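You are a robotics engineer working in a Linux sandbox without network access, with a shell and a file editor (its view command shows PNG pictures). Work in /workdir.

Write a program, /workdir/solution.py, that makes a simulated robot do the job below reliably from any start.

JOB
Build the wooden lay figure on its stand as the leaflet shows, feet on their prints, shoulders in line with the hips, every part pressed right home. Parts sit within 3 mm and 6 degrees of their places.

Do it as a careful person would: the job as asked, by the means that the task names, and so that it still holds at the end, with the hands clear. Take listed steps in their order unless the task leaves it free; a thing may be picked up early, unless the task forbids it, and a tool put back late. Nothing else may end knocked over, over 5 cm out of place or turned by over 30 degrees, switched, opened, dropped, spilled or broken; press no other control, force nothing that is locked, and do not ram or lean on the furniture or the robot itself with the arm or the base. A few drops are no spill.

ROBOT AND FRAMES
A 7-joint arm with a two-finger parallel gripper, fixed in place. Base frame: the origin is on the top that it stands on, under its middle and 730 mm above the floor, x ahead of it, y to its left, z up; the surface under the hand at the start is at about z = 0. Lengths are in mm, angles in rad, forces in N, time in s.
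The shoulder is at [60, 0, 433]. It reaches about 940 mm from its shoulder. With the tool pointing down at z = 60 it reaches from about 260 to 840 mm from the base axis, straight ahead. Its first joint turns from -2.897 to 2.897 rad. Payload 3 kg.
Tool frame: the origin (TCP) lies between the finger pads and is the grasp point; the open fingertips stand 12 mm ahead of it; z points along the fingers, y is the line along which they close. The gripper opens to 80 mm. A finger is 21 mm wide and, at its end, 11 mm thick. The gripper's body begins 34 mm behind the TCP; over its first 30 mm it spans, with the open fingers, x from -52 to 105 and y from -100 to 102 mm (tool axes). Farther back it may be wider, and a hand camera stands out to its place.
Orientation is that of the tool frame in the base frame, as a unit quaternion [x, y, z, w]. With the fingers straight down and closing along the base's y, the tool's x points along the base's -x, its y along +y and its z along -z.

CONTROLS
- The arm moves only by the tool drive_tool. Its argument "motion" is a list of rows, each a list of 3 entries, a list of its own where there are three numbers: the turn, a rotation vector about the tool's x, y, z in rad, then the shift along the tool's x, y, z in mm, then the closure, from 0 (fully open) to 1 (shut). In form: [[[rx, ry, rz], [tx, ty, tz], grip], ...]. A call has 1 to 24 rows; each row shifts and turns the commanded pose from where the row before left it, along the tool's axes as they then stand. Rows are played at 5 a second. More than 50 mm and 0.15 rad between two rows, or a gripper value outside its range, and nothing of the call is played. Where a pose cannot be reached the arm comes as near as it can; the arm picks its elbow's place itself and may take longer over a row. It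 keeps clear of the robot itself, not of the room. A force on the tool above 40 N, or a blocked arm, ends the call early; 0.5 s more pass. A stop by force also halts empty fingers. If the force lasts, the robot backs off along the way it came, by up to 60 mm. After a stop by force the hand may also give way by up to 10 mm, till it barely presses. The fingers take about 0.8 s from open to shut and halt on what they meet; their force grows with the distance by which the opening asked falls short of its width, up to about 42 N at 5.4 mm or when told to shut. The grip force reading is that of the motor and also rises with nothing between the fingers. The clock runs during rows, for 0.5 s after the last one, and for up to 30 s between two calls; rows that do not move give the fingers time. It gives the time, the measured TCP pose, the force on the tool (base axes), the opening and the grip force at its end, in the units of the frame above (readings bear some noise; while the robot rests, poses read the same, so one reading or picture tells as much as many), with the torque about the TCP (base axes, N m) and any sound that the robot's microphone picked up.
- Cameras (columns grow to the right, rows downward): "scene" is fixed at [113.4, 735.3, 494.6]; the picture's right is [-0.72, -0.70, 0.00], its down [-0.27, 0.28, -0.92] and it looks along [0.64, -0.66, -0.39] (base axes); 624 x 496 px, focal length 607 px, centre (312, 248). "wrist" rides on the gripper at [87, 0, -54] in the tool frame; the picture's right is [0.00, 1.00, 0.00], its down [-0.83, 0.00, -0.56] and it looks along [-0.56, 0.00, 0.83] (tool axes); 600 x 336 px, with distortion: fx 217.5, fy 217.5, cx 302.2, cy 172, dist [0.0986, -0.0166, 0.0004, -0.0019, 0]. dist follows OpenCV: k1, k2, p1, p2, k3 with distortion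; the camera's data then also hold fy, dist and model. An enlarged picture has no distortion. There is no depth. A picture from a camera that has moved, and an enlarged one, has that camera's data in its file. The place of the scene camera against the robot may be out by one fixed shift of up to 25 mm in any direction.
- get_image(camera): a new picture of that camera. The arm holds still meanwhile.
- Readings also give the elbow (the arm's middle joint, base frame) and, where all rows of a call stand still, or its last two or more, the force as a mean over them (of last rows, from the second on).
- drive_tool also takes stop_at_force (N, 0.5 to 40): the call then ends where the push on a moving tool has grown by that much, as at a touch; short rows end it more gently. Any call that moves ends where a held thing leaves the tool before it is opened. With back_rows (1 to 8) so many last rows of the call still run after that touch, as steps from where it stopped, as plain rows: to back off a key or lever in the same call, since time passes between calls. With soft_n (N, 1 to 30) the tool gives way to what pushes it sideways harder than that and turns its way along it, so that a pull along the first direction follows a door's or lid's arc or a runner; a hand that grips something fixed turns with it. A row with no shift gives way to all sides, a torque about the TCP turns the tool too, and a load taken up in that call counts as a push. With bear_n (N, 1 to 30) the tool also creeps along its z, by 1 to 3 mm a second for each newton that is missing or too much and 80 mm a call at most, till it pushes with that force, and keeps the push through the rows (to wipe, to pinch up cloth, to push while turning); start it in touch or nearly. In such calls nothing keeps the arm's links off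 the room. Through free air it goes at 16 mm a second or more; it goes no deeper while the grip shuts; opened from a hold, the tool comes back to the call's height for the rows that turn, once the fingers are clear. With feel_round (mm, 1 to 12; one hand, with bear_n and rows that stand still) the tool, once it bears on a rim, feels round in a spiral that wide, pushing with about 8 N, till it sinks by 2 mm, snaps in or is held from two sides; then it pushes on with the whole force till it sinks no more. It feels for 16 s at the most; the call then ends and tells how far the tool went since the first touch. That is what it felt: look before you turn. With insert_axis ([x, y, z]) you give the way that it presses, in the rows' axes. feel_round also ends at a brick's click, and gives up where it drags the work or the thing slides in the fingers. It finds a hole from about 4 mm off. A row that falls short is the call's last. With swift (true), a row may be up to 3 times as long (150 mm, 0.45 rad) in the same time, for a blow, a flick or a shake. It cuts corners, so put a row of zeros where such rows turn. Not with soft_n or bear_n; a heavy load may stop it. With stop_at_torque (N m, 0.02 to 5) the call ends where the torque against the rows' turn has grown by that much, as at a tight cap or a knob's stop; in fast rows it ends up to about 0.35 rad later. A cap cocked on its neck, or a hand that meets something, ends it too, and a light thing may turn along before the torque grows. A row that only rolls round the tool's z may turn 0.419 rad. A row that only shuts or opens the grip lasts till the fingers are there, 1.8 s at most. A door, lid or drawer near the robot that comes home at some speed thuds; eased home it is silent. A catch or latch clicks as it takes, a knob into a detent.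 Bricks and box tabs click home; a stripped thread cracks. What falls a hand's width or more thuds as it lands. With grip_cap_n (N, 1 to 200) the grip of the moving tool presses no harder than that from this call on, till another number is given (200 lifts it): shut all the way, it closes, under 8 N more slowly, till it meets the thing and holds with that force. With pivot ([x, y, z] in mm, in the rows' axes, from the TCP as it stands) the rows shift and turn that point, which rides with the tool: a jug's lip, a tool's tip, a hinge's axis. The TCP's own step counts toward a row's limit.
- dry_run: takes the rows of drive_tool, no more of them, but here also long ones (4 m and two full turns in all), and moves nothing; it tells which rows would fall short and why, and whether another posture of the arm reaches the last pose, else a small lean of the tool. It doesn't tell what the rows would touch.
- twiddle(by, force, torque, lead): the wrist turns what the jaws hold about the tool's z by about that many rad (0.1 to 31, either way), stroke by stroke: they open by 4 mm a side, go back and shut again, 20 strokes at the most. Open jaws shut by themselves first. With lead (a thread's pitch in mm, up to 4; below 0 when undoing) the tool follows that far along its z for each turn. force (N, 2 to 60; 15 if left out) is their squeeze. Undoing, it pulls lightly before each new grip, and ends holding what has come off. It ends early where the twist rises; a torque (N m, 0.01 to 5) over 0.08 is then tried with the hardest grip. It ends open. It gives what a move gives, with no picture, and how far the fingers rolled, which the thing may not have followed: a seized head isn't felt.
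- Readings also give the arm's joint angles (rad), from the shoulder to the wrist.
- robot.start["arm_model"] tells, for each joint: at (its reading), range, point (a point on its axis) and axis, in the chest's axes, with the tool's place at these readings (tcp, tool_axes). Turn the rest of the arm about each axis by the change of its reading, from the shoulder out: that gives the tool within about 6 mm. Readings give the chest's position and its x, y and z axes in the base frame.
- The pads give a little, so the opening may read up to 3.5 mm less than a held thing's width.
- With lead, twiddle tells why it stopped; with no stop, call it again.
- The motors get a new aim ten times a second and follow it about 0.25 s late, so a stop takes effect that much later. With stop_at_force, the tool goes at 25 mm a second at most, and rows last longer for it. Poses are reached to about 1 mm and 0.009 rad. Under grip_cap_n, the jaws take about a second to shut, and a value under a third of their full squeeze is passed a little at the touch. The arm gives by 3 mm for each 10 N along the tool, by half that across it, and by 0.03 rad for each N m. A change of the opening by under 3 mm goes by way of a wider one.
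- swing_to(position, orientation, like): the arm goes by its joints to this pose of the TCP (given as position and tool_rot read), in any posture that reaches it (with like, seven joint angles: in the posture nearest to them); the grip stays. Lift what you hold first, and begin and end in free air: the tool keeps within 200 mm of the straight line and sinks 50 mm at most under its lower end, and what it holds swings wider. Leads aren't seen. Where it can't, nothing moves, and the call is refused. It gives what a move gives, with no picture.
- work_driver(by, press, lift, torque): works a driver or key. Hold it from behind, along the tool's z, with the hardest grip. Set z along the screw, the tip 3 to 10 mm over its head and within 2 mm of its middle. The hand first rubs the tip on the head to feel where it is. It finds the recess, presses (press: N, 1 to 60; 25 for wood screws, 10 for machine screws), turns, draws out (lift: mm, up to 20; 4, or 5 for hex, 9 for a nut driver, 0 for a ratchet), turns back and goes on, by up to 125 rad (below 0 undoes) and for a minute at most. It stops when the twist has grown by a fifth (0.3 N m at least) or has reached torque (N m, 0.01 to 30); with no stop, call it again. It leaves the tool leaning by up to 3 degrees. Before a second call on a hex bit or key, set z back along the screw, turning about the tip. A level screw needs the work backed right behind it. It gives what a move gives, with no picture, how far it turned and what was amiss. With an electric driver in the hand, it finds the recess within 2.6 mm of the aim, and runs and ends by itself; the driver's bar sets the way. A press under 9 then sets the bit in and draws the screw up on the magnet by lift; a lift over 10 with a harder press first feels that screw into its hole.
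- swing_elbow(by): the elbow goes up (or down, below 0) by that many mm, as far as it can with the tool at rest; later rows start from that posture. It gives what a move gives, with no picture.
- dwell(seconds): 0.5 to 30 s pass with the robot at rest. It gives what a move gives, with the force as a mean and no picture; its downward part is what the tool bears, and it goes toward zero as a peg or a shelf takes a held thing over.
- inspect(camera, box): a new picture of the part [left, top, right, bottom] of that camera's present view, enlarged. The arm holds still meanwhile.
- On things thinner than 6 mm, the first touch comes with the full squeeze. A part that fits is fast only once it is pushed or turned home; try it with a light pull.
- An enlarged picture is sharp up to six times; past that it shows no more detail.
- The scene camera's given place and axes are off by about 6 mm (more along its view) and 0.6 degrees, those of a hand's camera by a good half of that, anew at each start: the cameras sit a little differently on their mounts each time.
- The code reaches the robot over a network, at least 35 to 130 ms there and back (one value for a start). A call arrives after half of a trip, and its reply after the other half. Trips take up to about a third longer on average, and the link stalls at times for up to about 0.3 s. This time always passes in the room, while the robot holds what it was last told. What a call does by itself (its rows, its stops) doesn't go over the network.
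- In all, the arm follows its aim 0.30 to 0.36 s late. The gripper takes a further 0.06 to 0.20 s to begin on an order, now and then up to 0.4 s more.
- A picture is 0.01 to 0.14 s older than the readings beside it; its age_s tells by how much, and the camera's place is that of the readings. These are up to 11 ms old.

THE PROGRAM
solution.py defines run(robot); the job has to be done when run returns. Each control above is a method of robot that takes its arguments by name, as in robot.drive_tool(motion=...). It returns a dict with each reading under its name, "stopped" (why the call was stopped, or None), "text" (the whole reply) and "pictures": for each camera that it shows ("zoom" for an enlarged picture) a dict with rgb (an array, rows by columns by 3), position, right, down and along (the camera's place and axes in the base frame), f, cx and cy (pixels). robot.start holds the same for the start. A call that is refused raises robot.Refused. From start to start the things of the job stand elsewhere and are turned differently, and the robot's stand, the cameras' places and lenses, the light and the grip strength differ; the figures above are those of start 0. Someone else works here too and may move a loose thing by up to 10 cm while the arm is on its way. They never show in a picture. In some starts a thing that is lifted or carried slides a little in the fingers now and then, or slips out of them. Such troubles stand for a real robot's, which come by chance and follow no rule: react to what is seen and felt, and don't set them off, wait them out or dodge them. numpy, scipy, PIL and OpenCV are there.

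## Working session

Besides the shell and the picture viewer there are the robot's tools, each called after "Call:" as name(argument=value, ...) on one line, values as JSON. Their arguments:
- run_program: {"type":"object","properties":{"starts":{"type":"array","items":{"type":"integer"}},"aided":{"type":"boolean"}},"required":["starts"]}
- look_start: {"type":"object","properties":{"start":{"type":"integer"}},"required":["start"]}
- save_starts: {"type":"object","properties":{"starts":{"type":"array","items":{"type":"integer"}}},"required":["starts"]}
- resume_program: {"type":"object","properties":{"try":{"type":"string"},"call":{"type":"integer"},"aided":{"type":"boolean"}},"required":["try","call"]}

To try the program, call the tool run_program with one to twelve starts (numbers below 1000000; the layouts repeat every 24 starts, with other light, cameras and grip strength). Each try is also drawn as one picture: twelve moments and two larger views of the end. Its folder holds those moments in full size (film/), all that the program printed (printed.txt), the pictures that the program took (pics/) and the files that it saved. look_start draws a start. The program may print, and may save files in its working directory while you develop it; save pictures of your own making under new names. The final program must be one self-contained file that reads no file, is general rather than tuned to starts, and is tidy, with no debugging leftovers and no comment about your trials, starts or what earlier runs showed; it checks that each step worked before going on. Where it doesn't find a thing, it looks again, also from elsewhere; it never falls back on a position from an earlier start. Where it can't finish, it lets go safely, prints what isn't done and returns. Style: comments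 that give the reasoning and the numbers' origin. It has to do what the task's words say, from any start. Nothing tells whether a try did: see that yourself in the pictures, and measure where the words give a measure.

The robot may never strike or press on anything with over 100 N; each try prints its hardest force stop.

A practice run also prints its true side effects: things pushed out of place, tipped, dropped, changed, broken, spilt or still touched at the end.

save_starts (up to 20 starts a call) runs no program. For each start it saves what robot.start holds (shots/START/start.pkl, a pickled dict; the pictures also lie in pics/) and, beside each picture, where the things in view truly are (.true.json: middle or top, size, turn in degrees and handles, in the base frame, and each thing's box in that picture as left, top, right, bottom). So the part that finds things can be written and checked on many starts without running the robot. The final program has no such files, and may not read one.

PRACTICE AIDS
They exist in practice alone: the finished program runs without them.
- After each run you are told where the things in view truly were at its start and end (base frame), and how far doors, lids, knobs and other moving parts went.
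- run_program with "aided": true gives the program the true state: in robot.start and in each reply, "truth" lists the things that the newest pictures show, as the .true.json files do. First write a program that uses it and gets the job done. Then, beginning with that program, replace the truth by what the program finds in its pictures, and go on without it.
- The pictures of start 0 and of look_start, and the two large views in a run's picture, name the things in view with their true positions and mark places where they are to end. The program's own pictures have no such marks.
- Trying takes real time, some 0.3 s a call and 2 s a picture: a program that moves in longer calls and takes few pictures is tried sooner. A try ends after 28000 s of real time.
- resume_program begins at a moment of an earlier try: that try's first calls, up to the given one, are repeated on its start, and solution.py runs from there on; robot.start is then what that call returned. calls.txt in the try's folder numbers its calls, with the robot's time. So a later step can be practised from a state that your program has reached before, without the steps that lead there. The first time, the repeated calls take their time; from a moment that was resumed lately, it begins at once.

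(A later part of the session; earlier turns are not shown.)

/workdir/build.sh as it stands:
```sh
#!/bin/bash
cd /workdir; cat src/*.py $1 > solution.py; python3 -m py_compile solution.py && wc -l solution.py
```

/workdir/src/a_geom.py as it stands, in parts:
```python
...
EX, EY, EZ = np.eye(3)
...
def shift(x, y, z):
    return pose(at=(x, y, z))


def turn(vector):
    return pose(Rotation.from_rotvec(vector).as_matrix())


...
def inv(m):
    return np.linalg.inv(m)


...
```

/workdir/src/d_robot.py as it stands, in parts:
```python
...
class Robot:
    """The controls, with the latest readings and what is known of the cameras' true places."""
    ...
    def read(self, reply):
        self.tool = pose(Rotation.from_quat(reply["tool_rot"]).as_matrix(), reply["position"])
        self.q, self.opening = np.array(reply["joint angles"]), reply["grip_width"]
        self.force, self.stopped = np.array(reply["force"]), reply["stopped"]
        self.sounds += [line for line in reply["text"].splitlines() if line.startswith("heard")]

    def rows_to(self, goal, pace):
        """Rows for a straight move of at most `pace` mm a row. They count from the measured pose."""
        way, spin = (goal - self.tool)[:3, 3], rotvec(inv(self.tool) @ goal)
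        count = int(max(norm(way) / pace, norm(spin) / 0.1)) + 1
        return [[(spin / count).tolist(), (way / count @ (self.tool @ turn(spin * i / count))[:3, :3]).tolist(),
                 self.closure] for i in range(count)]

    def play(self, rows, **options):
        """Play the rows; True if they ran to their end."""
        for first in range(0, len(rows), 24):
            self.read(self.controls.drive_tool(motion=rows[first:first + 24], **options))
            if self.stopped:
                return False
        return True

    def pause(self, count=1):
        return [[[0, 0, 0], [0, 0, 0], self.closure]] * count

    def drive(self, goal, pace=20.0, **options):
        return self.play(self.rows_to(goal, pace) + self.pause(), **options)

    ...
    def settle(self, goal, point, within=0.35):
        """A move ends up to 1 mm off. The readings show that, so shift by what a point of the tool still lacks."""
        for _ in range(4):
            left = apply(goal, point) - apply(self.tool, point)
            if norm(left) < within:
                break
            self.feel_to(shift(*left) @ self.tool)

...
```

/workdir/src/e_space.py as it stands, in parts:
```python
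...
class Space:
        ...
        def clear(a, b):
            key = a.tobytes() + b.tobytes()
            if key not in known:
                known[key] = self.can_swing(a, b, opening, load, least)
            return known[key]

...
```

```bash
cd /workdir && cat > exp/r1.py <<'E'

np.set_printoptions(suppress=True, precision=1, linewidth=170)
def run(c):
    r=Robot.__new__(Robot); r.controls=c; r.sounds=[]; r.closure=1.0
    r.read(c.dwell(seconds=.5)); T0=r.tool.copy()
    def show(tag):
        rep=c.get_image(camera='scene'); T=rep['truth']; t=[t for t in T if 'pelvis' in t['name']][0]
        print(tag,(r.tool-T0)[:3,3],r.force,r.sounds,[l for l in rep['text'].splitlines() if 'heard' in l],t['centre'],t['foot_top_z'],t['yaw'],t['tilt'],[(u['name'].split()[-1],u['foot_top_z'][0]) for u in T if 'stand' in u['name'] or 'thigh' in u['name']],r.stopped); r.sounds.clear()
    def dz(d): r.play(r.rows_to(shift(0,0,d)@r.tool,1.5)+r.pause(3)); show(d)
    show('start'); dz(-3)
    for d in (1,1,1,1,1,1,1,1,1): dz(d)
    r.drive(shift(0,0,20)@T0,3); show('lifted')
    print(r.q); ax=shift(480.4,-339.5,0); s=np.sign(r.q[6]+.8)
    for i in range(4): r.drive(ax@turn(s*np.pi/4*(i+1)*EZ)@inv(ax)@shift(0,0,20)@T0); print(r.q)
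    T1=ax@turn(np.pi*EZ)@inv(ax)@T0; r.settle(shift(0,0,14)@T1,np.array([0,0,12.])); show('turned')
    r.drive(shift(0,0,-2.5)@T1,1.2,stop_at_force=8); show('in')
    dz(-2); dz(-2)
    for d in (1,1,1,1,1,1,1): dz(d)
    print('\n'*2500)
E
./build.sh exp/r1.py
```

```text
1830 solution.py
```

Call:
resume_program(try="014_start21", call=286, aided=true)

```text
start 21: the program ran to its end; ended at 572 s after 53 calls; force stops 0; side effects: fig pelvis is still touched; picture: runs/021_start21/film.png
truly, at the start (base frame, mm): wooden pelvis middle [531.0, -432.0, 27.0], turned 140.0 degrees; wooden arm middle [260.0, -238.0, 73.0], turned 135.0 degrees; wooden arm middle [313.0, -292.0, 73.0], turned -45.0 degrees; wooden foot middle [520.0, -246.0, 23.0], turned 59.0 degrees; wooden shin middle [603.0, -362.0, 41.0], turned -154.0 degrees; wooden thigh middle [605.0, -305.0, 45.0], turned 146.0 degrees; wooden foot middle [584.0, -603.0, 23.0], turned 171.0 degrees; wooden shin middle [355.0, -414.0, 41.0], turned 66.0 degrees; wooden thigh middle [317.0, -362.0, 45.0], turned -65.0 degrees; waist ball middle [407.0, -266.0, 22.0], turned -49.0 degrees; wooden chest middle [658.0, -441.0, 35.0], turned 104.0 degrees; neck piece middle [328.0, -254.0, 21.0], turned -79.0 degrees; egg-shaped head middle [591.0, -249.0, 25.0], turned -126.0 degrees; figure stand middle [481.0, -339.0, 23.0], turned 135.0 degrees; lay figure work mat middle [488.0, -332.0, 59.0], turned 135.0 degrees; lay figure leaflet middle [214.0, -509.0, 133.0], turned 141.0 degrees
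truly, at the end (base frame, mm): wooden pelvis middle [480.0, -340.0, 188.0], turned -43.0 degrees; wooden arm middle [260.0, -238.0, 73.0], turned 135.0 degrees; wooden arm middle [314.0, -292.0, 74.0], turned -43.0 degrees; wooden foot middle [477.0, -322.0, 43.0], turned 135.0 degrees; wooden shin middle [470.0, -329.0, 81.0], turned 70.0 degrees; wooden thigh middle [409.0, -292.0, 19.0], turned -66.0 degrees; wooden foot middle [497.0, -343.0, 43.0], turned 136.0 degrees; wooden shin middle [491.0, -350.0, 81.0], turned 67.0 degrees; wooden thigh middle [491.0, -350.0, 141.0], turned 166.0 degrees; waist ball middle [405.0, -265.0, 22.0], turned -49.0 degrees; wooden chest middle [658.0, -441.0, 35.0], turned 104.0 degrees; neck piece middle [328.0, -254.0, 21.0], turned -79.0 degrees; egg-shaped head middle [591.0, -249.0, 25.0], turned -126.0 degrees; figure stand middle [480.0, -340.0, 23.0], turned 135.0 degrees; lay figure work mat middle [488.0, -332.0, 59.0], turned 135.0 degrees; lay figure leaflet middle [214.0, -509.0, 133.0], turned 141.0 degrees
```

```bash
cd /workdir && grep -v '^$' runs/021*/printed.txt | cut -c1-200
```

```text
start [0. 0. 0.] [-0.1  0.   6.9] [] [] [480.0, -340.0, 187.0] [168.0, 207.0] 136.0 1 [('thigh', 1.0), ('thigh', 104.0), ('stand', 8.0)] None
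-3 [ 1.  -0.1 -0.2] [-1.2  0.6 12.9] [] [] [481.0, -340.0, 187.0] [168.0, 207.0] 136.0 0 [('thigh', 1.0), ('thigh', 104.0), ('stand', 8.0)] None
1 [ 0.6  0.  -0.2] [-0.2  0.1 10.5] [] [] [481.0, -340.0, 187.0] [168.0, 207.0] 136.0 0 [('thigh', 1.0), ('thigh', 104.0), ('stand', 8.0)] None
1 [ 0.2  0.2 -0.1] [ 1.3 -0.2  8.7] [] [] [480.0, -339.0, 187.0] [168.0, 207.0] 136.0 0 [('thigh', 1.0), ('thigh', 104.0), ('stand', 8.0)] None
1 [ 0.4 -0.3 -0.1] [-0.5 -0.2  7.2] [] [] [480.0, -340.0, 187.0] [168.0, 207.0] 136.0 1 [('thigh', 1.0), ('thigh', 104.0), ('stand', 8.0)] None
1 [0.  0.5 0.1] [0.4 0.1 3. ] [] [] [480.0, -339.0, 187.0] [168.0, 207.0] 136.0 1 [('thigh', 1.0), ('thigh', 104.0), ('stand', 8.0)] None
1 [0.  0.5 0. ] [0.  0.3 3.4] [] [] [480.0, -339.0, 187.0] [168.0, 207.0] 136.0 1 [('thigh', 1.0), ('thigh', 104.0), ('stand', 8.0)] None
1 [0.  0.4 0.1] [ 1.3 -0.3  0.7] [] [] [480.0, -339.0, 188.0] [168.0, 207.0] 136.0 1 [('thigh', 1.0), ('thigh', 104.0), ('stand', 8.0)] None
1 [0.  0.2 0.9] [ 0.   0.6 -0.4] [] [] [480.0, -339.0, 189.0] [169.0, 208.0] 136.0 1 [('thigh', 1.0), ('thigh', 104.0), ('stand', 8.0)] None
1 [-0.1  0.3  1.9] [0.8 0.3 0.6] [] [] [480.0, -339.0, 189.0] [170.0, 209.0] 136.0 1 [('thigh', 1.0), ('thigh', 104.0), ('stand', 8.0)] None
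1 [0.1 0.3 3.5] [ 0.  -0.8 -0.5] [] [] [480.0, -339.0, 191.0] [172.0, 210.0] 136.0 1 [('thigh', 1.0), ('thigh', 104.0), ('stand', 8.0)] None
lifted [-0.9  0.9 20.2] [-0.4 -0.2  0.7] [] [] [479.0, -339.0, 207.0] [188.0, 227.0] 136.0 0 [('thigh', 1.0), ('thigh', 104.0), ('stand', 8.0)] None
[-0.7  0.4  0.   2.1  0.   0.8 -3.1]
[-0.7  0.4 -0.   2.1  0.2  0.7 -2.5]
[-0.6  0.4 -0.1  2.2  0.4  0.6 -1.9]
[-0.4  0.3 -0.2  2.3  0.6  0.4 -1.2]
[-0.1  0.4 -0.5  2.4  0.5  0.3 -0.3]
turned [-2.8  3.3 14.3] [ 0.1  0.6 -0.5] [] [] [481.0, -339.0, 202.0] [183.0, 221.0] -44.0 1 [('thigh', 1.0), ('thigh', 104.0), ('stand', 8.0)] None
in [-3.3  2.8 -0.4] [-0.2 -0.1  5.1] [] [] [480.0, -340.0, 187.0] [168.0, 207.0] -43.0 1 [('thigh', 1.0), ('thigh', 104.0), ('stand', 8.0)] None
-2 [-2.7  2.3 -0.1] [-0.9  0.6  9.8] [] [] [481.0, -341.0, 187.0] [168.0, 207.0] -43.0 1 [('thigh', 1.0), ('thigh', 104.0), ('stand', 8.0)] None
-2 [-2.1  2.3 -0.2] [-2.2  1.1 14.6] [] [] [481.0, -340.0, 187.0] [168.0, 207.0] -44.0 1 [('thigh', 1.0), ('thigh', 104.0), ('stand', 8.0)] None
1 [-2.5  2.5 -0.2] [-0.5  0.1 10.5] [] [] [481.0, -340.0, 187.0] [168.0, 207.0] -43.0 1 [('thigh', 1.0), ('thigh', 104.0), ('stand', 8.0)] None
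1 [-3.   2.3 -0.5] [0.  0.5 9.1] [] [] [480.0, -341.0, 187.0] [168.0, 207.0] -43.0 1 [('thigh', 1.0), ('thigh', 104.0), ('stand', 8.0)] None
1 [-2.7  2.8 -0.4] [-0.4  0.5  7.5] [] [] [481.0, -340.0, 187.0] [168.0, 207.0] -43.0 1 [('thigh', 1.0), ('thigh', 104.0), ('stand', 8.0)] None
1 [-3.4  2.7 -0.4] [-0.3  0.2  5.2] [] [] [480.0, -340.0, 187.0] [168.0, 207.0] -43.0 1 [('thigh', 1.0), ('thigh', 104.0), ('stand', 8.0)] None
1 [-3.3  2.6 -0.4] [-0.4 -0.4  3.3] [] [] [480.0, -340.0, 187.0] [168.0, 207.0] -43.0 1 [('thigh', 1.0), ('thigh', 104.0), ('stand', 8.0)] None
1 [-3.3  2.7 -0.3] [-0.5  0.8  0.2] [] [] [480.0, -340.0, 187.0] [168.0, 207.0] -43.0 1 [('thigh', 1.0), ('thigh', 104.0), ('stand', 8.0)] None
1 [-3.3  2.4  0.7] [-1.2  0.3  1.2] [] [] [480.0, -340.0, 188.0] [169.0, 208.0] -43.0 1 [('thigh', 1.0), ('thigh', 104.0), ('stand', 8.0)] None
```

```bash
cd /workdir && ls && wc -l src/*.py && cat build.sh && cat exp/t2.py
```

```text
__pycache__
build.sh
dev.py
exp
ml.py
mont.py
mount10.npy
mount9.npy
pics
py
runs
shots
solution.py
src
start0
t
t_arm.py
t_bias.py
t_cal.py
t_cal2.py
t_prof.py
t_rect.py
t_shape.py
v
  217 src/a_geom.py
  142 src/b_shapes.py
  182 src/c_fit.py
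  181 src/d_robot.py
  164 src/e_space.py
   63 src/f_find.py
  221 src/g_parts.py
  267 src/h_world.py
  183 src/i_plan.py
  191 src/j_job.py
 1811 total
#!/bin/bash
cd /workdir; cat src/*.py $1 > solution.py; python3 -m py_compile solution.py && wc -l solution.py


# ---- dev tail
import pickle, time, traceback, builtins
np.set_printoptions(suppress=True, precision=2, linewidth=170)
def fmt(m): return str(np.round(m[:3,3],2))+str(np.round(Rotation.from_matrix(m[:3,:3]).as_euler('ZYX',degrees=True),1))
def dumpv(vs): return [dict(name=v.name,pic=dict(jpg=cv2.imencode('.jpg',v.rgb,[1,95])[1],f=v.f,cx=v.middle[0]+.5,cy=v.middle[1]+.5),eye=v.eye,tool=v.tool,opening=v.opening) for v in vs]
_run=run
MOST_SETBACKS=6
def run(controls):
    G={'calls':0,'truth':{},'clock':0}; D={'ev':[],'start':{k:v for k,v in controls.start.items()}}
    def state(w): return dict(bench=w.bench,leaflet=w.leaflet,table=w.table,built=list(w.built),loose=[(p.kind,p.pose,p.sure) for p in w.loose or []],strays=w.strays,held=w.held and (w.held.kind,w.held.pose),tool=w.robot.tool,q=w.robot.q,opening=w.robot.opening,mount=w.robot.mount,scene_eye=w.robot.scene_eye,shunned=list(w.shunned))
    def P(*a): print('#%d t%.0f'%(G['calls'],G['clock']),*a)
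    class Spy:
        def __getattr__(s,n):
            f=getattr(controls,n)
            if n in('start','Refused'): return f
            def g(**k):
                G['calls']+=1
                try: r=f(**k)
                except controls.Refused as e: P('  REFUSED',n,str(e)[:200]); raise
                G['clock']=r.get('clock',G['clock'])
                if n=='inspect' and r.get('truth'): G['truth']=r['truth']; D['ev'].append(('truth',G['calls'],r['truth']))
                if n!='inspect':
                    extra=[l for l in r['text'].splitlines() if l.startswith('heard') or 'short' in l]
                    if r['stopped'] or extra or norm(np.array(r['force']))>3: P('    .',n,'stopped',r['stopped'],'F',r['force'],'w',r['grip_width'],extra)
                return r
            return g
    def wrap(cls,name,after=None,before=None):
        f=getattr(cls,name)
        def g(self,*a,**k):
            if before: before(self,*a,**k)
            t=time.process_time(); r=f(self,*a,**k)
            if after: after(self,r,time.process_time()-t,*a,**k)
            return r
        setattr(cls,name,g)
    def tl(m): return np.degrees(np.arccos(-m[2,2]))
    views=[]
    wrap(Robot,'look',lambda s,r,t,*a,**k:views.append(r))
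    def dump(tag,w): D['ev'].append((tag,G['calls'],state(w),dumpv(views))); views.clear()
    wrap(World,'calibrate_wrist',lambda w,r,t:(P('bench',fmt(w.bench)),dump('cal',w)))
    wrap(World,'find_leaflet',lambda w,r,t:(P('leaflet',w.leaflet is not None),dump('leaflet',w)))
    wrap(World,'survey',lambda w,r,t:(P('survey %.0fs'%t,len(w.loose),'of',len(w.wanted()),'strays',len(w.strays),' '.join('%s%s%s%s'%(p.kind,'' if p.sure else '?','' if p.pose[2,2]>.95 else '_',np.round(p.middle()[:2]).astype(int)) for p in w.loose)),dump('survey',w)))
    wrap(World,'align_scene',lambda w,r,t:(P('scene',w.scene_aligned,np.round(w.robot.scene_eye[:3,3]-controls.start['pictures']['scene']['position'],1)),dump('scene',w)))
    wrap(World,'refit',lambda w,r,t,p:(P('  refit %.2f'%r.support,np.round(r.middle()-p.middle(),1)),dump('refit',w)))
    def bf(b,m):
        P('FETCH',m.part.kind,np.round(m.part.middle()),'cost %.1f w%.0f c%d,%d t%d>%d skew %.0f to'%(m.cost,m.width,m.contact[0],m.contact[2],tl(m.take.tool),tl(m.leave.tool),np.degrees(norm(rotvec(inv(m.first)@m.final)))),np.round(m.leave.place[:3,3])); dump('fetch',b.world)
    wrap(Builder,'fetch',lambda b,r,t,m:P('  lifted w',b.robot.opening),bf)
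    def am(b,r,t,at_figure=False):
        h=b.world.held; d=h.pose@b.move.final
        P('  measure %.2f'%h.support,'slide',np.round(apply(d,b.move.contact)-b.move.contact,1),np.round(np.degrees(rotvec(d)),1),'w',b.robot.opening,('bench %s'%np.round((r-b.world.bench)[:3,3],1)) if at_figure else ''); dump('measure',b.world)
    wrap(Builder,'measure',am)
    def tru(b):
        w=b.world; b.robot.look(camera='scene'); o=[]
        for t in (G['truth']['things'] if isinstance(G['truth'],dict) and 'things' in G['truth'] else G['truth']):
            c=apply(inv(w.bench),t['centre'])
            if norm(c[:2])<45 and c[2]>0 and 'mat' not in t['name'] and abs(c[2]-w.built[-1][1][2,3])<70: o.append('%s%s y%.1f t%.1f'%(t['name'].split()[-1],np.round(c,1),(t['yaw']-np.degrees(heading(w.bench)))%360-180,t.get('tilt',0)))
        P('  TRUE',' | '.join(o))
    wrap(Builder,'mount',lambda b,r,t,s,h:(P('  HOME',b.world.built[-1][0]),G['truth'] and tru(b)),lambda b,s,h:P('  mount cost %.1f tilt %.0f'%(s.cost,tl(s.tool))))
    wrap(Builder,'set_down',None,lambda b,s:P('  PARK',fmt(s.place)))
    wrap(Builder,'choose',lambda b,r,t:t>15 and P('choose cpu %.0f'%t))
    wrap(Builder,'clear_ahead',lambda b,r,t:t>1 and P('ahead cpu %.0f'%t,r and r.part.kind))
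    adv=Builder.advance
    def advance(b):
        G['b']=b
        try: adv(b)
        except Trouble: dump('trouble',b.world); P('TROUBLE'); raise
    Builder.advance=advance
    try: _run(Spy())
    except Exception: print(traceback.format_exc())
    finally:
        dump('end',G['b'].world); P('END built',len(G['b'].world.built),'cpu %.0f'%time.process_time()); pickle.dump(D,open('log.pkl','wb')); print("\n"*2500)
```

```bash
cd /workdir && cat src/a_geom.py src/b_shapes.py
```

```text
import heapq
import itertools
from copy import copy
from functools import cache, cached_property

import cv2
import numpy as np
from scipy import ndimage
from scipy.optimize import linear_sum_assignment
from scipy.spatial import ConvexHull, cKDTree
from scipy.spatial.transform import Rotation

# ---------------------------------------------------------------------------
# Poses: 4 x 4 matrices, mm and rad.
# ---------------------------------------------------------------------------
EX, EY, EZ = np.eye(3)


def pose(rot=np.eye(3), at=(0, 0, 0)):
    m = np.zeros((*np.shape(rot)[:-2], 4, 4))
    m[..., :3, :3], m[..., :3, 3], m[..., 3, 3] = rot, at, 1
    return m


def shift(x, y, z):
    return pose(at=(x, y, z))


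def turn(vector):
    return pose(Rotation.from_rotvec(vector).as_matrix())


def rotvec(rot):
    """For turns of less than half a round."""
    sine = (rot[..., [2, 0, 1], [1, 2, 0]] - rot[..., [1, 2, 0], [2, 0, 1]]) / 2
    cosine = (rot[..., 0, 0] + rot[..., 1, 1] + rot[..., 2, 2] - 1) / 2
    return unit(sine) * np.arctan2(norm(sine), cosine)[..., None]


def inv(m):
    return np.linalg.inv(m)


def apply(m, points):
    return np.asarray(points) @ m[:3, :3].T + m[:3, 3]


def norm(v):
    return np.sqrt(np.einsum("...i,...i", v, v))


def unit(v):
    return v / (norm(v)[..., None] + 1e-12)


def step(six):
    """The pose for a small shift (first three) and turn (last three)."""
    return shift(*six[:3]) @ turn(six[3:])


def unstep(m):
    return np.r_[m[:3, 3], rotvec(m)]


def angle_between(a, b):
    return np.arccos(np.clip(unit(a) @ unit(b), -1, 1))


def swing(a, b):
    """The shortest turn that takes direction a to direction b."""
    axis = np.cross(a, b)
    return turn(unit(axis if norm(axis) > 1e-9 else np.cross(a, [.6, .8, 0])) * angle_between(a, b))


def heading(m):
    return np.arctan2(m[1, 0], m[0, 0])


def circle(n):
    return np.arange(n) * 2 * np.pi / n


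def grid(*ranges):
    return np.stack(np.meshgrid(*ranges, indexing="ij"), -1).reshape(-1, len(ranges))


# ---------------------------------------------------------------------------
# Shapes: stacks of convex rings ("lofts"), with their edges ready to be
# compared with pictures.
# ---------------------------------------------------------------------------
LIGHT, DARK, STEEL, MARK = range(4)  # pale wood, stained wood, metal, flat paint or hole
SIDES = 24


def lathe(profile, stuff, where=np.eye(4)):
    """Rings round z from rows of (z, radius) or (z, x radius, y radius)."""
    a = circle(SIDES)
    rings = [np.c_[row[1] * np.cos(a), row[-1] * np.sin(a), np.full(SIDES, row[0])] for row in profile]
    return apply(where, rings), stuff


def prism(outline, z0, z1, stuff, where=np.eye(4)):
    return apply(where, [np.c_[outline, np.full(len(outline), z)] for z in (z0, z1)]), stuff


def box(low, high, stuff=STEEL, where=np.eye(4)):
    corners = [(low[0], low[1]), (high[0], low[1]), (high[0], high[1]), (low[0], high[1])]
    return prism(corners, low[2], high[2], stuff, where)


def ball(centre, radius, stuff):
    a = np.radians([-80, -60, -40, -20, 0, 20, 40, 60, 80])
    return lathe(np.c_[radius * np.sin(a), radius * np.cos(a)], stuff, shift(*centre))


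def thin(points, gap):
    """One point for each cube of that size."""
    return points[np.unique(np.floor(points / gap) @ [1, 4096, 4096 ** 2], return_index=True)[1]]


def surface(rings, gap):
    """Points all over a loft, at most `gap` mm apart."""
    grid = np.concatenate([0 * rings[:1] + rings[0].mean(0), rings, 0 * rings[:1] + rings[-1].mean(0)])
    grid = np.concatenate([grid, grid[:, :1]], 1)
    for _ in range(2):
        grid = np.concatenate([np.linspace(a, b, int(norm(b - a).max() / gap) + 2)
                               for a, b in zip(grid[:-1], grid[1:])]).swapaxes(0, 1)
    return grid.reshape(-1, 3)


class Shape:
    """Edge samples (every `gap` mm), convex blocks and points on the skin of a list of lofts."""

    def __init__(self, lofts, gap=0.8):
        samples, self.lofts, self.planes, self.blocks = [], lofts, [], []
        for rings, stuff in lofts:
            after = np.roll(rings, -1, 1)
            faces = unit(np.cross(after[1:] - rings[:-1], rings[1:] - after[:-1]))
            caps = unit(np.cross(rings, after).sum(1))
            walls = np.concatenate([-caps[:1, None] + 0 * rings[:1], faces, caps[-1:, None] + 0 * rings[:1]])
            for edges in ((rings, after, walls[:-1], walls[1:]),
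                          (rings[:-1], rings[1:], np.roll(faces, 1, 1), faces)):
                a, b, left, right = (e.reshape(-1, 3) for e in edges)
                count = np.maximum(1, np.round(norm(b - a) / gap)).astype(int)
                k = np.repeat(np.arange(len(a)), count)
                part = (np.arange(len(k)) - (np.cumsum(count) - count)[k] + 0.5) / count[k]
                samples.append(np.c_[a[k] + part[:, None] * (b - a)[k], unit(b - a)[k], left[k], right[k],
                                     (norm(b - a) / count)[k], np.full(len(k), stuff)])
            for i in range(len(faces) if stuff != MARK else 0):
                block = rings[i:i + 2].reshape(-1, 3)
                normals = np.r_[np.resize(faces[i], (SIDES, 3)), [-caps[i], caps[i + 1]]]
                # Outer faces are set in a little, so that a shape doesn't hide its own outline.
                inset = np.r_[np.full(SIDES, 0.12), 0.12 * (i == 0), 0.12 * (i == len(faces) - 1)]
                self.planes.append(np.c_[normals, inset - (normals @ block.T).max(1)])
                self.blocks.append((block, stuff))
        samples = np.concatenate(samples)
        self.points, self.tangents, self.left, self.right = (samples[:, i:i + 3] for i in (0, 3, 6, 9))
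        self.lengths, self.stuff = samples[:, 12], samples[:, 13].astype(int)
        self.sharp = (self.left * self.right).sum(1) < 0.75
        self.planes = np.array(self.planes, np.float32)
        self.hearts = np.array([b.mean(0) for b, _ in self.blocks])
        self.spans = np.array([norm(b - b.mean(0)).max() for b, _ in self.blocks])
        self.centre = (self.points.min(0) + self.points.max(0)) / 2
        self.radius = norm(self.points - self.centre).max()
        self.skin = thin(np.concatenate([surface(rings, 2 * gap) for rings, _ in lofts]), 2.5 * gap)

    @cached_property
    def corners(self):
        """Points on which the shape can rest."""
        return thin(self.skin[ConvexHull(self.skin).vertices], 5)

    @cached_property
    def sparse_skin(self):
        return thin(self.skin, 4)

    @cached_property
    def filling(self):
        """A 1 mm grid of the points in its wood."""
        points = grid(*map(np.arange, self.points.min(0), self.points.max(0)))
        return points[Shape([loft for loft in self.lofts if loft[1] <= DARK]).inside(points, 0.12)]

    @property
    def volume(self):
        return len(self.filling)

    @cached_property
    def core(self):
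        return self.filling[np.random.default_rng(0).choice(self.volume, 100, replace=False)]

    def hides(self, eye, points):
        """Which points lie behind or inside the shape, seen from `eye` (all in its own frame)."""
        rays = unit(points - eye)
        aside = norm(np.cross(rays[:, None], self.hearts - eye))
        i, k = np.nonzero(aside < self.spans)
        planes = self.planes[k]
        a = planes[:, :, :3] @ eye.astype(np.float32) + planes[:, :, 3]
        b = (planes[:, :, :3] @ points[i, :, None].astype(np.float32))[:, :, 0] + planes[:, :, 3]
        t = a / np.where(a == b, 1e-9, a - b)
        hit = np.where(a > b, t, 0).max(1, initial=0) < np.where(a > b, 1, t).min(1, initial=1)
        return np.bincount(i[hit], minlength=len(points)) > 0

    def inside(self, points, margin=0.0):
        """Which points lie in the shape or within about `margin` of it."""
        i, k = np.nonzero(norm(points[:, None] - self.hearts) < self.spans + margin)
        depth = (self.planes[k, :, :3] @ points[i, :, None].astype(np.float32))[:, :, 0] + self.planes[k, :, 3]
        return np.bincount(i[depth.max(1, initial=-1e9) < margin], minlength=len(points)) > 0

    def outline(self, eye, most):
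        """Up to `most` visible edge samples, and for each whether it is an outline or only a crease."""
        sight = eye - self.points
        left, right = (self.left * sight).sum(1) > 0, (self.right * sight).sum(1) > 0
        rim = left != right
        k = np.flatnonzero(rim | (self.sharp & left & right))
        seen = np.cumsum(self.lengths[k] * norm(np.cross(self.tangents[k], unit(sight[k]))))
        k = np.unique(k[np.searchsorted(seen, (np.arange(most) + 0.5) * seen[-1] / most)])
        k = k[~self.hides(eye, self.points[k])]
        return k, rim[k]


# ---------------------------------------------------------------------------
# The kit. Sizes were measured in enlarged pictures of the parts. Each part's
# origin is the mouth of its bore (an arm's: the root of its peg), z is up as
# it sits in the figure, y is the figure's front.
# ---------------------------------------------------------------------------
PIN_LENGTH = 10.0
PEG_LENGTH = 15.8
LEG_X = 14.4       # the stand's pins and the pelvis' bores, to either side of the middle
SHOULDER_X = 17.9  # the slots in the chest and in the rack, likewise
MAT_THICKNESS = 8.0
STAND_HEIGHT = 20.0


def pin(z, x=0.0):
    return lathe([(0, 2.47), (7.5, 2.47), (9, 2.03), (PIN_LENGTH, 1.2)], STEEL, shift(x, 0, z))


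def oblong(a, b):
    return np.array([(-a, -b), (a, -b), (a, b), (-a, b)])


def bore(x=0.0):
    return lathe([(-0.05, 2.8), (0, 2.8)], MARK, shift(x, 0, 0))


def slots(z):
    return [prism(oblong(4.2, 2.3), z, z + 0.05, MARK, shift(s * SHOULDER_X, 0, 0)) for s in (-1, 1)]


def limb(a, b, profile):
    """A turned piece from a to b; the profile's heights are shares of that length."""
    span = np.subtract(b, a)
    return lathe([(row[0] * norm(span), *row[1:]) for row in profile], LIGHT, shift(*a) @ swing(EZ, span))


def toe(sections):
    """The front of a foot, from rows of (y, half width, underside, top)."""
    a = circle(SIDES)
    return np.array([np.c_[w * np.sin(a), np.full(SIDES, y), (high + low + (high - low) * np.cos(a)) / 2]
                     for y, w, low, high in sections]), LIGHT


def footprint(x):
    a = np.linspace(0, np.pi, 11)
    end = 9.62 * np.c_[np.cos(a), np.sin(a)]
    return prism(np.r_[end + [x, 18.92], [x, -2.58] - end], 0, 0.05, MARK)


SHOULDER, ELBOW, WRIST, FINGERS = np.array([(19.4, 0, -2.0), (40.8, 0, -42.9), (22.9, 0, -75.6), (14.7, 0, -95.0)])
SHAPES = {name: Shape(lofts) for name, lofts in {
    "foot": [lathe([(0, 8.05), (10.8, 8.05), (13, 6.45)], LIGHT),
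             lathe([(13, 5.4), (16.4, 7.55), (20, 6.35)], LIGHT), pin(20), bore(),
             toe([(6, 6, 0.3, 11), (12, 7.95, 0.2, 10.1), (18, 8.15, 0.2, 8.3), (23, 7.5, 0.2, 6.6),
                  (27, 5, 0.5, 4.3), (28, 2.7, 0.8, 3.1)])],
    "shin": [lathe([(0, 6.5), (12, 6.8), (24, 7.9), (36, 9.05), (44, 8.85), (52, 8.1), (56, 7)], LIGHT),
             pin(56), bore()],
    "thigh": [lathe([(0, 6), (2.5, 7.35), (6, 8.1), (9.5, 7.8), (12, 6.75)], DARK), pin(64), bore(),
              lathe([(12, 7.45), (24, 9.2), (36, 10.3), (48, 11.4), (56, 11.15), (61, 9.8), (64, 7.8)], LIGHT)],
    "pelvis": [lathe([(0, 24.6, 13.4), (1.5, 26, 15.2), (10, 26.1, 16.4), (19, 22.5, 15), (26.5, 18.5, 13.2),
                      (28, 16.5, 12.3)], LIGHT), pin(28), bore(-LEG_X), bore(LEG_X)],
    "waist": [lathe([(0, 9.45), (4, 12.1), (8.5, 12.9), (13, 12.15), (17, 9.5)], DARK), pin(17), bore()],
    "chest": [lathe([(0, 15, 11), (1.5, 16.2, 12.8), (10, 19, 14.4), (23, 24, 16.9), (32, 26.7, 16.6),
                     (42, 27.4, 13.7), (44, 25.8, 12)], LIGHT), pin(44), bore(), *slots(44)],
    "neck": [lathe([(0, 7.4), (3, 7.25), (8, 6.6), (13, 6.7), (16, 6.5)], DARK), pin(16), bore()],
    "head": [lathe([(0, 5.85), (3, 8.2), (8, 10.2), (14, 11.85), (20, 12.65), (25, 11.85), (29, 10), (32, 6.85),
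                    (34, 2)], LIGHT), bore()],
    "arm": [ball(SHOULDER, 8.8, DARK), ball(ELBOW, 6.55, DARK), ball(WRIST, 4.6, DARK),
            limb(SHOULDER, ELBOW, [(0.1, 5.85), (0.35, 7.7), (0.6, 7), (0.92, 5.9)]),
            limb(ELBOW, WRIST, [(0.08, 5.3), (0.35, 6.5), (0.6, 5.65), (0.94, 4.2)]),
            limb(WRIST, FINGERS, [(0.15, 3.6, 3.6), (0.45, 3.7, 4.5), (1, 2.5, 2.5)]),
            box((-4.6, -3.35, 0), (12, 3.35, 3.7)),
            (np.array([np.c_[oblong(a, b), [z] * 4] for z, a, b in
                       ((-PEG_LENGTH, 2.8, 1.0), (-13.4, 3.85, 2), (0, 3.85, 2))]), STEEL)],
}.items()}
HEIGHT = {"foot": 20, "shin": 56, "thigh": 64, "pelvis": 28, "waist": 17, "chest": 44, "neck": 16, "head": 34}


def leaflet_steps():
    """The leaflet's steps 2 to 10: each a kind of part and its places on the stand."""
    z = 0
    for kind in ("foot", "shin", "thigh", "pelvis", "waist", "chest", "arm", "neck", "head"):
        if kind == "arm":
            yield kind, [shift(0, 0, z) @ turn(a * EZ) @ shift(SHOULDER_X, 0, 0) for a in circle(2)]
        else:
            yield kind, [shift(x, 0, z) for x in ((-LEG_X, LEG_X) if kind in ("foot", "shin", "thigh") else (0,))]
            z += HEIGHT[kind]


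STEPS = list(leaflet_steps())

# The stand, the mat and the rack for the arms are one piece, the bench. Its origin is the middle of the stand's top.
MAT_LEVEL = -STAND_HEIGHT
TABLE_LEVEL = MAT_LEVEL - MAT_THICKNESS
MAT_LOW, MAT_HIGH = np.array([-310, -160]), np.array([310, 180])
RACK_TOP = shift(-190, -85, MAT_LEVEL + 109.3)
RACK_SLOTS = [RACK_TOP @ turn(a * EZ) @ shift(SHOULDER_X, 0, 0) for a in (0, np.pi)]
PRINTS = Shape([footprint(-LEG_X), footprint(LEG_X), pin(0, -LEG_X), pin(0, LEG_X)])
DISC = Shape([lathe([(MAT_LEVEL, 60), (-6, 60), (0, 54)], DARK)], gap=1.5)
MAT = Shape([box((*MAT_LOW, TABLE_LEVEL), (*MAT_HIGH, MAT_LEVEL))], gap=4)
MAT_RIM = MAT.points[MAT.points[:, 2] == MAT_LEVEL]
RACK = Shape([box(low, high, where=RACK_TOP) for low, high in (
    ((-26.2, -8, -19), (26.2, 8, 0)), ((-8, -7.5, -104.3), (8, 7.5, -19)), ((-25, -15, -109.3), (25, 15, -104.3)))],
    gap=1.2)

# The leaflet leans back by 30 degrees; its origin is the middle of its lower edge. Its two darkest drawings
# (middle x and z, half width and height) serve as landmarks.
LEAFLET_LEAN = turn([np.radians(30), 0, 0])
DRAWINGS = [(-150, 45, 35, 35), (150, 218, 45, 20)]
LEAFLET = Shape([box((-210, -2, 0), (210, 0, 304), where=LEAFLET_LEAN)] + [
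    lathe([(0, a, b), (0.05, a, b)], MARK, LEAFLET_LEAN @ shift(x, 0, z) @ swing(EZ, EY))
    for x, z, a, b in DRAWINGS], gap=4)

# The robot's own foot plate, the drum under it and the column on it, in the base frame.
PLATE = Shape([box((-20, -131, 58), (147, 213, 100)), lathe([(0, 125), (58, 125)], STEEL),
               lathe([(100, 73, 93), (150, 70, 70), (240, 60, 60), (400, 60, 60)], STEEL, shift(60, 0, 0))], gap=3)

# ---------------------------------------------------------------------------
# The hand, in the tool frame, measured in the scene camera's pictures.
# ---------------------------------------------------------------------------
GROOVE = 2.5  # where the two V grooves of a pad cross, along z
HALF_TURN = turn([0, 0, np.pi])
# Boxes (low corner, high corner). A finger is given for y > 0, with its pad's face at y = 0.
FINGER_BOXES = np.array([((-9.8, 0, -7.5), (9.8, 15, 9.5)),     # the pad
                         ((-7, 0, 9.5), (7, 15, 12.3)),         # its tip, between the cut corners
                         ((-10.5, 6.5, -14), (10.5, 21, -7.5)),  # the slant
                         ((-11, 10, -36), (11, 26, -14))])
PALM_BOXES = np.array([((-21, -101, -105), (21, 103, -33)),     # the body
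                       ((-53, -18, -87), (-21, 18, -45)),       # the plug opposite the camera
                       ((72, -15, -88), (110, 15, -48)),        # the camera
                       ((21, -8, -98), (80, 8, -66)),           # its rod
                       ((-34, -95, -145), (34, 103, -105)),     # buttons and cable of the last link
                       ((-46, -46, -250), (46, 46, -96))])      # the last link
FINGER = Shape([box(*b) for b in FINGER_BOXES + [[-0.3], [0.3]]], gap=4)
PALM = Shape([box(*b) for b in PALM_BOXES], gap=20)


def hand_blockers(view):
    """The parts of the hand that may hide things in a view, each with its pose."""
    fingers = [(FINGER, view.tool @ side @ shift(0, view.opening / 2, 0)) for side in (np.eye(4), HALF_TURN)]
    return fingers + ([] if view.name == "wrist" else [(PALM, view.tool)])
```

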